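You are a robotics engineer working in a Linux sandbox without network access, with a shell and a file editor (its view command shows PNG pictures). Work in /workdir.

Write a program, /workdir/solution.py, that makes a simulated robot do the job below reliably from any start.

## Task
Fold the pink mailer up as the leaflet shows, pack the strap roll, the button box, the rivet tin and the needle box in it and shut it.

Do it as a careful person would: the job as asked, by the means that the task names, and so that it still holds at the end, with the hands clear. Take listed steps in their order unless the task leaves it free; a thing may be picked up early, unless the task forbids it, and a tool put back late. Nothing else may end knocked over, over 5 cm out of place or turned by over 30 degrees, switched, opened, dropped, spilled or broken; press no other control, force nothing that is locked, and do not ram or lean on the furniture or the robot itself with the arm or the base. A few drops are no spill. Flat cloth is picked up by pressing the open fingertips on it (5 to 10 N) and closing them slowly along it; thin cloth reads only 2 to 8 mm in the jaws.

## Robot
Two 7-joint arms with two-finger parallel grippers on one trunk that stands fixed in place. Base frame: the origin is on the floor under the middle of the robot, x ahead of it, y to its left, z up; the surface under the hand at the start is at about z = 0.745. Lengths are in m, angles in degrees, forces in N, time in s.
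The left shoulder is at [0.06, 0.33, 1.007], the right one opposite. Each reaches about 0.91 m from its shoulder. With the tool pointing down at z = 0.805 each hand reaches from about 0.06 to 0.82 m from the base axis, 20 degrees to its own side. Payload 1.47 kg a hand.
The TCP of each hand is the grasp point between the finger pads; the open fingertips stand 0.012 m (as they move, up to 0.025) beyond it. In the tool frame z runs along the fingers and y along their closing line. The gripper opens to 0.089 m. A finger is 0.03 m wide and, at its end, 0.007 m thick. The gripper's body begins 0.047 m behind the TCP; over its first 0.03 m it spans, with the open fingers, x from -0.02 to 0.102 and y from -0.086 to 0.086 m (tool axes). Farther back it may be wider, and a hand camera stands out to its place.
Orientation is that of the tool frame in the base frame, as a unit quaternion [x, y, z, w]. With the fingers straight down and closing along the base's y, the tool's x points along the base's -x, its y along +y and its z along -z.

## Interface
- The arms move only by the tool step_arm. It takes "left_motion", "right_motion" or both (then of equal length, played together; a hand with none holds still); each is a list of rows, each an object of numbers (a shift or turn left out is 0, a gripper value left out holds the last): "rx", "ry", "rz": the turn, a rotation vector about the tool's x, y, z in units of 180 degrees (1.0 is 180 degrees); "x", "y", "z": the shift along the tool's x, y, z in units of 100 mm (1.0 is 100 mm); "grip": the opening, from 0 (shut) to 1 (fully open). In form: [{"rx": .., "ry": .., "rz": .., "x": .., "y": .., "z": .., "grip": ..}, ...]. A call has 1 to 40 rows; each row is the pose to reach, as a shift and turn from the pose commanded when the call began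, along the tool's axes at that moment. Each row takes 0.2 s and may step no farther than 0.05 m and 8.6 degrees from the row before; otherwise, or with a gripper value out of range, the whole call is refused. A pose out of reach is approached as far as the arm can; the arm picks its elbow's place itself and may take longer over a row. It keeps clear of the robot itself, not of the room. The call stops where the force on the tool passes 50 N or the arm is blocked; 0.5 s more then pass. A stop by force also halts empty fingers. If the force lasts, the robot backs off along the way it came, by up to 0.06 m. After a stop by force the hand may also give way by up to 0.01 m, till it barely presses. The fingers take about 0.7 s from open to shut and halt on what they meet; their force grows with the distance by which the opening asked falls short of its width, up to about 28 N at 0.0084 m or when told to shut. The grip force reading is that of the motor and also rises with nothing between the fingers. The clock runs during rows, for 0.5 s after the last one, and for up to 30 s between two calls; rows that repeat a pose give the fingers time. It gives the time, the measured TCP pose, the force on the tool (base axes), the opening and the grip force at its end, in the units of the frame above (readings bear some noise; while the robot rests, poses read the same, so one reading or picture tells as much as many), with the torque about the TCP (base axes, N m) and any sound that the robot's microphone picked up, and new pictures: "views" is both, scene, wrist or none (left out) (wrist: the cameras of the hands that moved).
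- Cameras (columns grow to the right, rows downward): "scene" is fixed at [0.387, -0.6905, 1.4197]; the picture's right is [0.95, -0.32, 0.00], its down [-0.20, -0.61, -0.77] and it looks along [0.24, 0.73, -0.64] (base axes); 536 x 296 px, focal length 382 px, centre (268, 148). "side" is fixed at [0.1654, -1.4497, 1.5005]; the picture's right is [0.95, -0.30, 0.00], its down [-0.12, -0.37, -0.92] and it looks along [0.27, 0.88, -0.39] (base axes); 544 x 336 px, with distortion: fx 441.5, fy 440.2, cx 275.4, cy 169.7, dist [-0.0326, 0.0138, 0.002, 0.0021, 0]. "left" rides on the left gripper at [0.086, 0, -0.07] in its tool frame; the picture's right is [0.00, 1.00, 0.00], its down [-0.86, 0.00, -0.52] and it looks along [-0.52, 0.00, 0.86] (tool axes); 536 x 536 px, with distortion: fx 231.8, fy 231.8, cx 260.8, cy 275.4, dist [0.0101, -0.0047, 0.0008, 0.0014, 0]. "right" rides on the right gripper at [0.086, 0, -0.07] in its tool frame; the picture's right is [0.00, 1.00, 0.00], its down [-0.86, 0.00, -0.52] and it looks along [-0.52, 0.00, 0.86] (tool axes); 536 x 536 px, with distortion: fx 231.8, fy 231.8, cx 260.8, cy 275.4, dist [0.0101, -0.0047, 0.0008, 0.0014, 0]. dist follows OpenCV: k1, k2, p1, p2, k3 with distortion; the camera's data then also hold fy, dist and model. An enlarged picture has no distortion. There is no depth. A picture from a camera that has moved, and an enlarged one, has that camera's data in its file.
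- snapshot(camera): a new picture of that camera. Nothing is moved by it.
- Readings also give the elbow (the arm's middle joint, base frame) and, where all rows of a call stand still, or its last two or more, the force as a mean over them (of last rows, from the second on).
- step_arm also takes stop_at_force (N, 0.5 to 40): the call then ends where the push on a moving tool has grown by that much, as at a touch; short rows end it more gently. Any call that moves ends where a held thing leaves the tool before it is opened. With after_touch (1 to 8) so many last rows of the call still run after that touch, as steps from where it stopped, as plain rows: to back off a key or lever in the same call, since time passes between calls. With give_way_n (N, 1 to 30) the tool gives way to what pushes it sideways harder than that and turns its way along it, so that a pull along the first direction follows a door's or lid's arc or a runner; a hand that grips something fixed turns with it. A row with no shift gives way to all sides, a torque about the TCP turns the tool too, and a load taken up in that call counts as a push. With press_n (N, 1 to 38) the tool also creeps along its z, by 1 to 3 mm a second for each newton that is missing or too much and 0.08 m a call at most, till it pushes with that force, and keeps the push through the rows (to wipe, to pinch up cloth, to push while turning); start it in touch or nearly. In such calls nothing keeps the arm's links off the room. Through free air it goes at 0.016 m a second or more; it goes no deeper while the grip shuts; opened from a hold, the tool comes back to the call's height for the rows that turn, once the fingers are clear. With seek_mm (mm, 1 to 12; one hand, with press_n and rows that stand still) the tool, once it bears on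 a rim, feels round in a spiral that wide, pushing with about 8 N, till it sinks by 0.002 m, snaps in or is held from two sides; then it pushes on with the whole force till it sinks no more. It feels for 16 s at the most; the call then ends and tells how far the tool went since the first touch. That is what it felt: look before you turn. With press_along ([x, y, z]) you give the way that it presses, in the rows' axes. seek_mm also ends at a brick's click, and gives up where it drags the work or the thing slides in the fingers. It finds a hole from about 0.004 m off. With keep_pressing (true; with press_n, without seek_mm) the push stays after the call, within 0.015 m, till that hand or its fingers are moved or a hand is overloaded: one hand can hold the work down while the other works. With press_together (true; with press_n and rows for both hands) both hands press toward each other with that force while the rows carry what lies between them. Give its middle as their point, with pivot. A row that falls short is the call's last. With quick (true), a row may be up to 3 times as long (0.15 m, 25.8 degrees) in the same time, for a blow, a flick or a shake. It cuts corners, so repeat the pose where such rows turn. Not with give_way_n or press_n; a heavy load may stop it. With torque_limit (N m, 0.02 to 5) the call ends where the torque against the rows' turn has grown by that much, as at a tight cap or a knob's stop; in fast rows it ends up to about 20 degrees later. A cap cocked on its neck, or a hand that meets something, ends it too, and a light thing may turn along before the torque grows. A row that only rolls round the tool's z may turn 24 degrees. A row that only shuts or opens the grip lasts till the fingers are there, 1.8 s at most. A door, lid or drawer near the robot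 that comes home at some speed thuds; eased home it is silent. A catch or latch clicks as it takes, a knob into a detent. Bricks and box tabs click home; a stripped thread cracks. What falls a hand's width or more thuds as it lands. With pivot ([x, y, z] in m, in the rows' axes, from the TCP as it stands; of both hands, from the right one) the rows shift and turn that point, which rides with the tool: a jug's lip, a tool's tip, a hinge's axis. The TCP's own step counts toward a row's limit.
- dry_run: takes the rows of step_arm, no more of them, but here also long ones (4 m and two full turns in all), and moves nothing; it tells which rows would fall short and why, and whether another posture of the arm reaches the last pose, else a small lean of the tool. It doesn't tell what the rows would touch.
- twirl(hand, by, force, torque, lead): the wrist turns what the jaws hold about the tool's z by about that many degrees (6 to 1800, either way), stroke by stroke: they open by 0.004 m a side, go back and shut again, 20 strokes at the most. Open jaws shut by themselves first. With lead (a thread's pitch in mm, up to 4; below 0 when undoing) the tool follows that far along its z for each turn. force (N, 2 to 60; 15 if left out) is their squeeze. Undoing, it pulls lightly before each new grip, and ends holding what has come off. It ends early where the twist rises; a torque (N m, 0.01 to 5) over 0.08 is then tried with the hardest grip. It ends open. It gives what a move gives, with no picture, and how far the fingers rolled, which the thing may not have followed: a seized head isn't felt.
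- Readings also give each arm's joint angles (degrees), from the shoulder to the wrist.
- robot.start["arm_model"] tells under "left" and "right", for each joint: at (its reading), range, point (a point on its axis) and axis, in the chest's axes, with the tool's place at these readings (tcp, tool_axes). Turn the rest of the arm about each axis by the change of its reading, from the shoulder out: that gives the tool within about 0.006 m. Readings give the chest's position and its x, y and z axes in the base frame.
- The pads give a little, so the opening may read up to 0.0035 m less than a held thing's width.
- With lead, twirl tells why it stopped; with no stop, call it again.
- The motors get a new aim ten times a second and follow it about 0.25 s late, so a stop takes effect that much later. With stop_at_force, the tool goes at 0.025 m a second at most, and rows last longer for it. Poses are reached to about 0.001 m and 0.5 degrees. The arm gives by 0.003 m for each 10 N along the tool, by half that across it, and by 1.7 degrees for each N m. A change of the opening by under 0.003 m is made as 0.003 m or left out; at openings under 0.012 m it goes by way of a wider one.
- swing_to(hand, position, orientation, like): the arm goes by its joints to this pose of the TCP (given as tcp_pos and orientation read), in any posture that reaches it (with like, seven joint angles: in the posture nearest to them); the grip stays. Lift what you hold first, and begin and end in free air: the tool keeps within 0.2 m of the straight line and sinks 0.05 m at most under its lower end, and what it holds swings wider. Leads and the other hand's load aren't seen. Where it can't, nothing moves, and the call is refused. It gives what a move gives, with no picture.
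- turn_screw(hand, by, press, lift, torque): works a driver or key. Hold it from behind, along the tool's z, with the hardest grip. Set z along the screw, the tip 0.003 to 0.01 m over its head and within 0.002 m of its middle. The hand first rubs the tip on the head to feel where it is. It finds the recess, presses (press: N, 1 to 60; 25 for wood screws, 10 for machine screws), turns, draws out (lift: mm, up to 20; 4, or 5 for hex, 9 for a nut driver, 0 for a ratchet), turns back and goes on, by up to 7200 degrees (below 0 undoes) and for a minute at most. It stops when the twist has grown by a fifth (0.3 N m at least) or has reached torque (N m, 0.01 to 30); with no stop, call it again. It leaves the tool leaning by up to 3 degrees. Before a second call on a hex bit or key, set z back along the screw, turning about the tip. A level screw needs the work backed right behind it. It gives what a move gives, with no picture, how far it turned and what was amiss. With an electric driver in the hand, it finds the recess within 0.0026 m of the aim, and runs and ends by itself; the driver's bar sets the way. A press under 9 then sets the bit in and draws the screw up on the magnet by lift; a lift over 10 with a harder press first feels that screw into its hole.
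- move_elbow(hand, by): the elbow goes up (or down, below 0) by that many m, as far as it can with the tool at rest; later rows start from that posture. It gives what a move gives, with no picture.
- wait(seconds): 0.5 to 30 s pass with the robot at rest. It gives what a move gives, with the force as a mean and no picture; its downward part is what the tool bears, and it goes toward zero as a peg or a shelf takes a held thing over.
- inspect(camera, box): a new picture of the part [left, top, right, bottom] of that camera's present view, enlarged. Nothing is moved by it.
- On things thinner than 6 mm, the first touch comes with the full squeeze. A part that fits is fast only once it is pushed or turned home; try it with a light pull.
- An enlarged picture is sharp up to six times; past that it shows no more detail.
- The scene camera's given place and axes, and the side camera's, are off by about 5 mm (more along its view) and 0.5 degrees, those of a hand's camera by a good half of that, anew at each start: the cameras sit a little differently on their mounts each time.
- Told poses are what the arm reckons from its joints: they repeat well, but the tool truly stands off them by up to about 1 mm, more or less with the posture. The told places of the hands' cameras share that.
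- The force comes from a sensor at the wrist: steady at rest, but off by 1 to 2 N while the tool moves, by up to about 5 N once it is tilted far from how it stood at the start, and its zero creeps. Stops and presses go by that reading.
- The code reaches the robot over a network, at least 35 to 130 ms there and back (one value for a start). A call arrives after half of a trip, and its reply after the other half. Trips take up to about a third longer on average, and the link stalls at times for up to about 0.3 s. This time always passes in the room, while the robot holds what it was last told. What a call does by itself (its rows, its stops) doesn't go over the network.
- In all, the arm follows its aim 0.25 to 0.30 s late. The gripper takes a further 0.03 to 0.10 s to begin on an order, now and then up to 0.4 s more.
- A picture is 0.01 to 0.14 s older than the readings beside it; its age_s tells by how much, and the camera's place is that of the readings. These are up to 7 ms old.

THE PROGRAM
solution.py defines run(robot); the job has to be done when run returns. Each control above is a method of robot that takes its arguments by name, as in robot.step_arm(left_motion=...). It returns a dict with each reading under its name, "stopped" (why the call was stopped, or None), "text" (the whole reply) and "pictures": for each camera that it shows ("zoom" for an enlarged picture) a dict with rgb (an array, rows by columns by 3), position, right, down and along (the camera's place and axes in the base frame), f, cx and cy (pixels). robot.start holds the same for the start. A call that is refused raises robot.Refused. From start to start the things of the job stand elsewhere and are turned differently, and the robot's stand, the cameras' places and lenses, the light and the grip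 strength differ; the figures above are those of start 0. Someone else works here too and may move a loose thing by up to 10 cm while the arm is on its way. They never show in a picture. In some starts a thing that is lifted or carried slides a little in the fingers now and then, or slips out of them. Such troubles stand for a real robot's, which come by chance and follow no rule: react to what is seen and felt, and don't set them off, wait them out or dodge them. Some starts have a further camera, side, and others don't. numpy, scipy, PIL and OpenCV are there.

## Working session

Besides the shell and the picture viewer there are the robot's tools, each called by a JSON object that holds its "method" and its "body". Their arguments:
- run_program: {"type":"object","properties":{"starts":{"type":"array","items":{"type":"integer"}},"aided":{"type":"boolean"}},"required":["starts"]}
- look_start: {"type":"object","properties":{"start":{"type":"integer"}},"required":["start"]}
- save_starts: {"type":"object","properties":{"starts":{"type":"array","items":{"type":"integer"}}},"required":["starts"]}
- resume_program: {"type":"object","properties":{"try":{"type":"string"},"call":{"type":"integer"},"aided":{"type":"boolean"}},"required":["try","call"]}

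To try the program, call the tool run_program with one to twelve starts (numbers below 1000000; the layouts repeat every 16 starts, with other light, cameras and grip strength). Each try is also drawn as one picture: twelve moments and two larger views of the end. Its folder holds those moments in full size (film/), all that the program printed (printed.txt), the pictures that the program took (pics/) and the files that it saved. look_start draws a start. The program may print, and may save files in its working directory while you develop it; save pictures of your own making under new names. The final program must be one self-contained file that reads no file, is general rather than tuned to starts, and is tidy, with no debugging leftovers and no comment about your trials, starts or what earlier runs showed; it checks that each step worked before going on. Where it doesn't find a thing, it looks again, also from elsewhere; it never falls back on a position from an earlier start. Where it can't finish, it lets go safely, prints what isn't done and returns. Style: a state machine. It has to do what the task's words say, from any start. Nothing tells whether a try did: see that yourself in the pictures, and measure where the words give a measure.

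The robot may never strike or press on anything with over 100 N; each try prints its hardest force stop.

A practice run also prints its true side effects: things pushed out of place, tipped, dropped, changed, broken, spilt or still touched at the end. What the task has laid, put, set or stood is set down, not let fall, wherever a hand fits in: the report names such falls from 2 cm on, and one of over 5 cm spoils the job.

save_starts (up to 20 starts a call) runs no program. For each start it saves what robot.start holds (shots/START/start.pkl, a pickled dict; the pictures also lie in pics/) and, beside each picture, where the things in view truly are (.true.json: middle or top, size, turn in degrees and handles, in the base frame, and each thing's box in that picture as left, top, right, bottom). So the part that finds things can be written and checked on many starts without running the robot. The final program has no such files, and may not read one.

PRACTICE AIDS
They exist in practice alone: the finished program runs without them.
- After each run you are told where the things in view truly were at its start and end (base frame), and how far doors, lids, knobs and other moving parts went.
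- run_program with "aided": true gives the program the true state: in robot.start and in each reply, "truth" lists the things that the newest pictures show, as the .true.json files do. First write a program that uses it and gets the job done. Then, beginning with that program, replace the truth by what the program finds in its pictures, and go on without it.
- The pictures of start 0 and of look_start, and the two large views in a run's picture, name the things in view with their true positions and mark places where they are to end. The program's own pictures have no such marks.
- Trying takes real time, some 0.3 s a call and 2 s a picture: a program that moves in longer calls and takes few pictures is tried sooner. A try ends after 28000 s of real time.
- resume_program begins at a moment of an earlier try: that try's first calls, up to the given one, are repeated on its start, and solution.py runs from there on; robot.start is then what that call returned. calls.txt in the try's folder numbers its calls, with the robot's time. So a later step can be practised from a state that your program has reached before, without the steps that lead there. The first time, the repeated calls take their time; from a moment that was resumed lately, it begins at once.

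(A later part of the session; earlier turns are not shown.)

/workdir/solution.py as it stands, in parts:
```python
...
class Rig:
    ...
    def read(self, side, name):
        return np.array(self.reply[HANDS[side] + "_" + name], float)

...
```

```bash
cd /workdir; cmp solution.py dev/old/final_b.py && echo same_as_final_b; cat dev/ends.py; python3 dev/ends.py 090; for d in runs/090_*; do echo "${d##*start}: $(cat $d/printed.txt | tr '\n' '|')"; done; ls runs/090_start236
```

```text
same_as_final_b
import sys,glob,cv2,numpy as np
ims=[]
for d in sorted(glob.glob('/workdir/runs/%s_*'%sys.argv[1])):
    pair=[]
    for h in('left','right'):
        f=sorted(glob.glob(d+'/pics/*_%s.png'%h),key=lambda f:int(f.split('/')[-1].split('_')[0]))[-1]
        i=cv2.imread(f)[100:400]; i=i[:,180:] if h=='right' else i[:,:356]
        pair.append(cv2.imread(f)[60:400,60:476])
    i=cv2.resize(np.hstack(pair),None,fx=.62,fy=.62,interpolation=cv2.INTER_AREA); cv2.putText(i,d.split('start')[-1],(3,16),0,.6,(0,255,255),2); ims.append(i)
while len(ims)%3: ims.append(0*ims[0])
cv2.imwrite('/tmp/m.png',np.vstack([np.hstack(ims[k:k+3]) for k in range(0,len(ims),3)]))
236: The mailer is folded, packed and shut.|
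237: The mailer is folded, packed and shut.|
238: The mailer is folded, packed and shut.|
239: The mailer is folded, packed and shut.|
240: The mailer is folded, packed and shut.|
241: The mailer is folded, packed and shut.|
242: The mailer is folded, packed and shut.|
243: The mailer is folded, packed and shut.|
244: The mailer is folded, packed and shut.|
245: The mailer is folded, packed and shut.|
246: The mailer is folded, packed and shut.|
247: The mailer is folded, packed and shut.|
calls.txt
film
film.png
pics
printed.txt
solution.py
```

View /tmp/m.png

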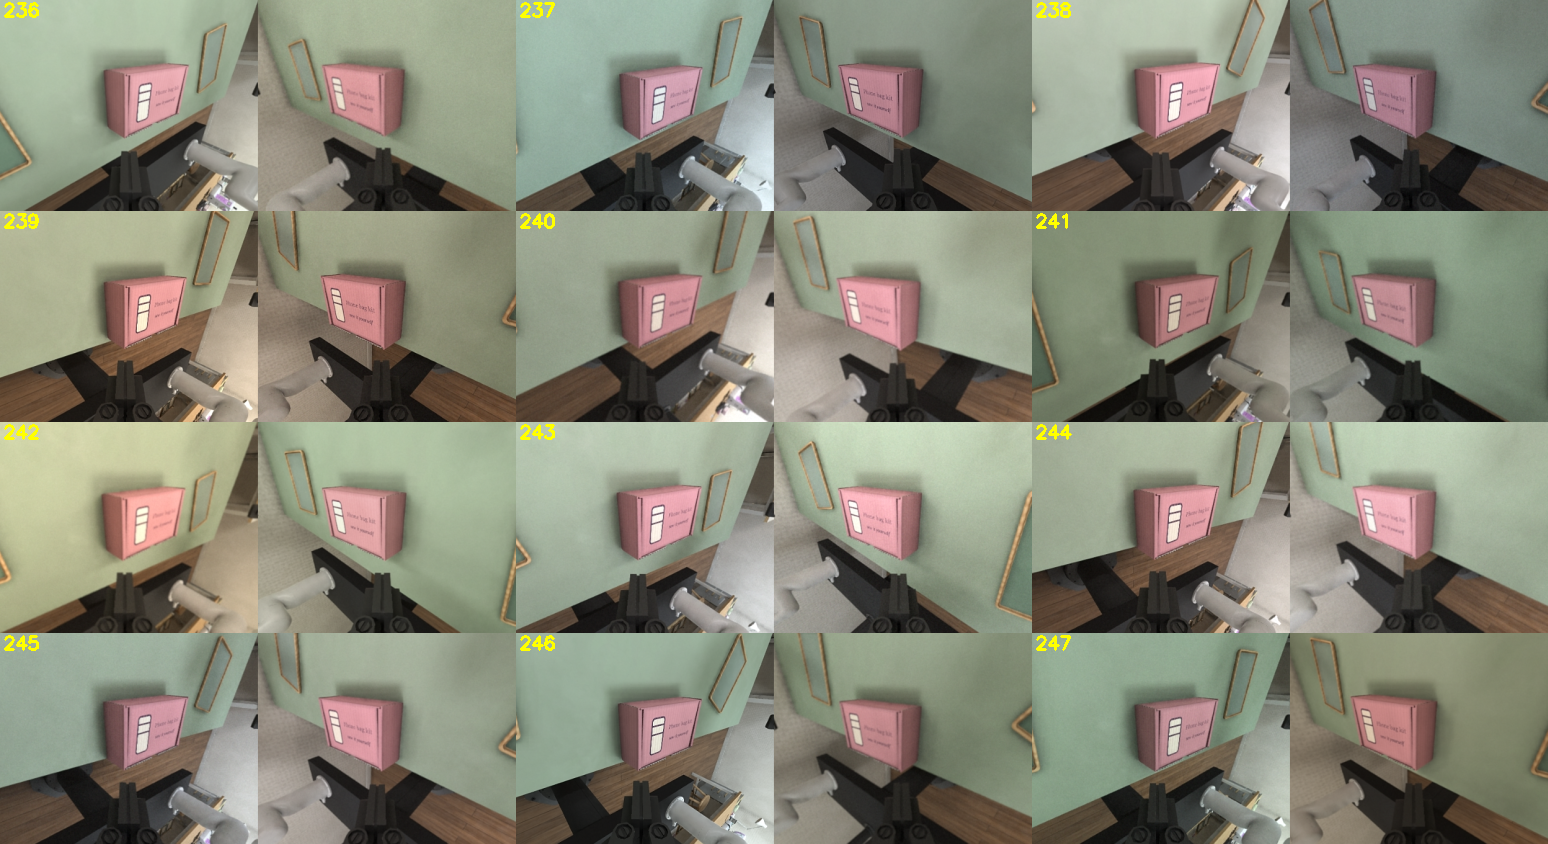

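```bash
cd /workdir && cmp solution.py dev/old/final_b.py && echo same && python3 -c "import ast;ast.parse(open('solution.py').read());print('ok')" && wc -l solution.py && grep -nE "open\(|truth|pickle|imwrite|\.save\(" solution.py | head
```

```text
same
ok
1495 solution.py
```

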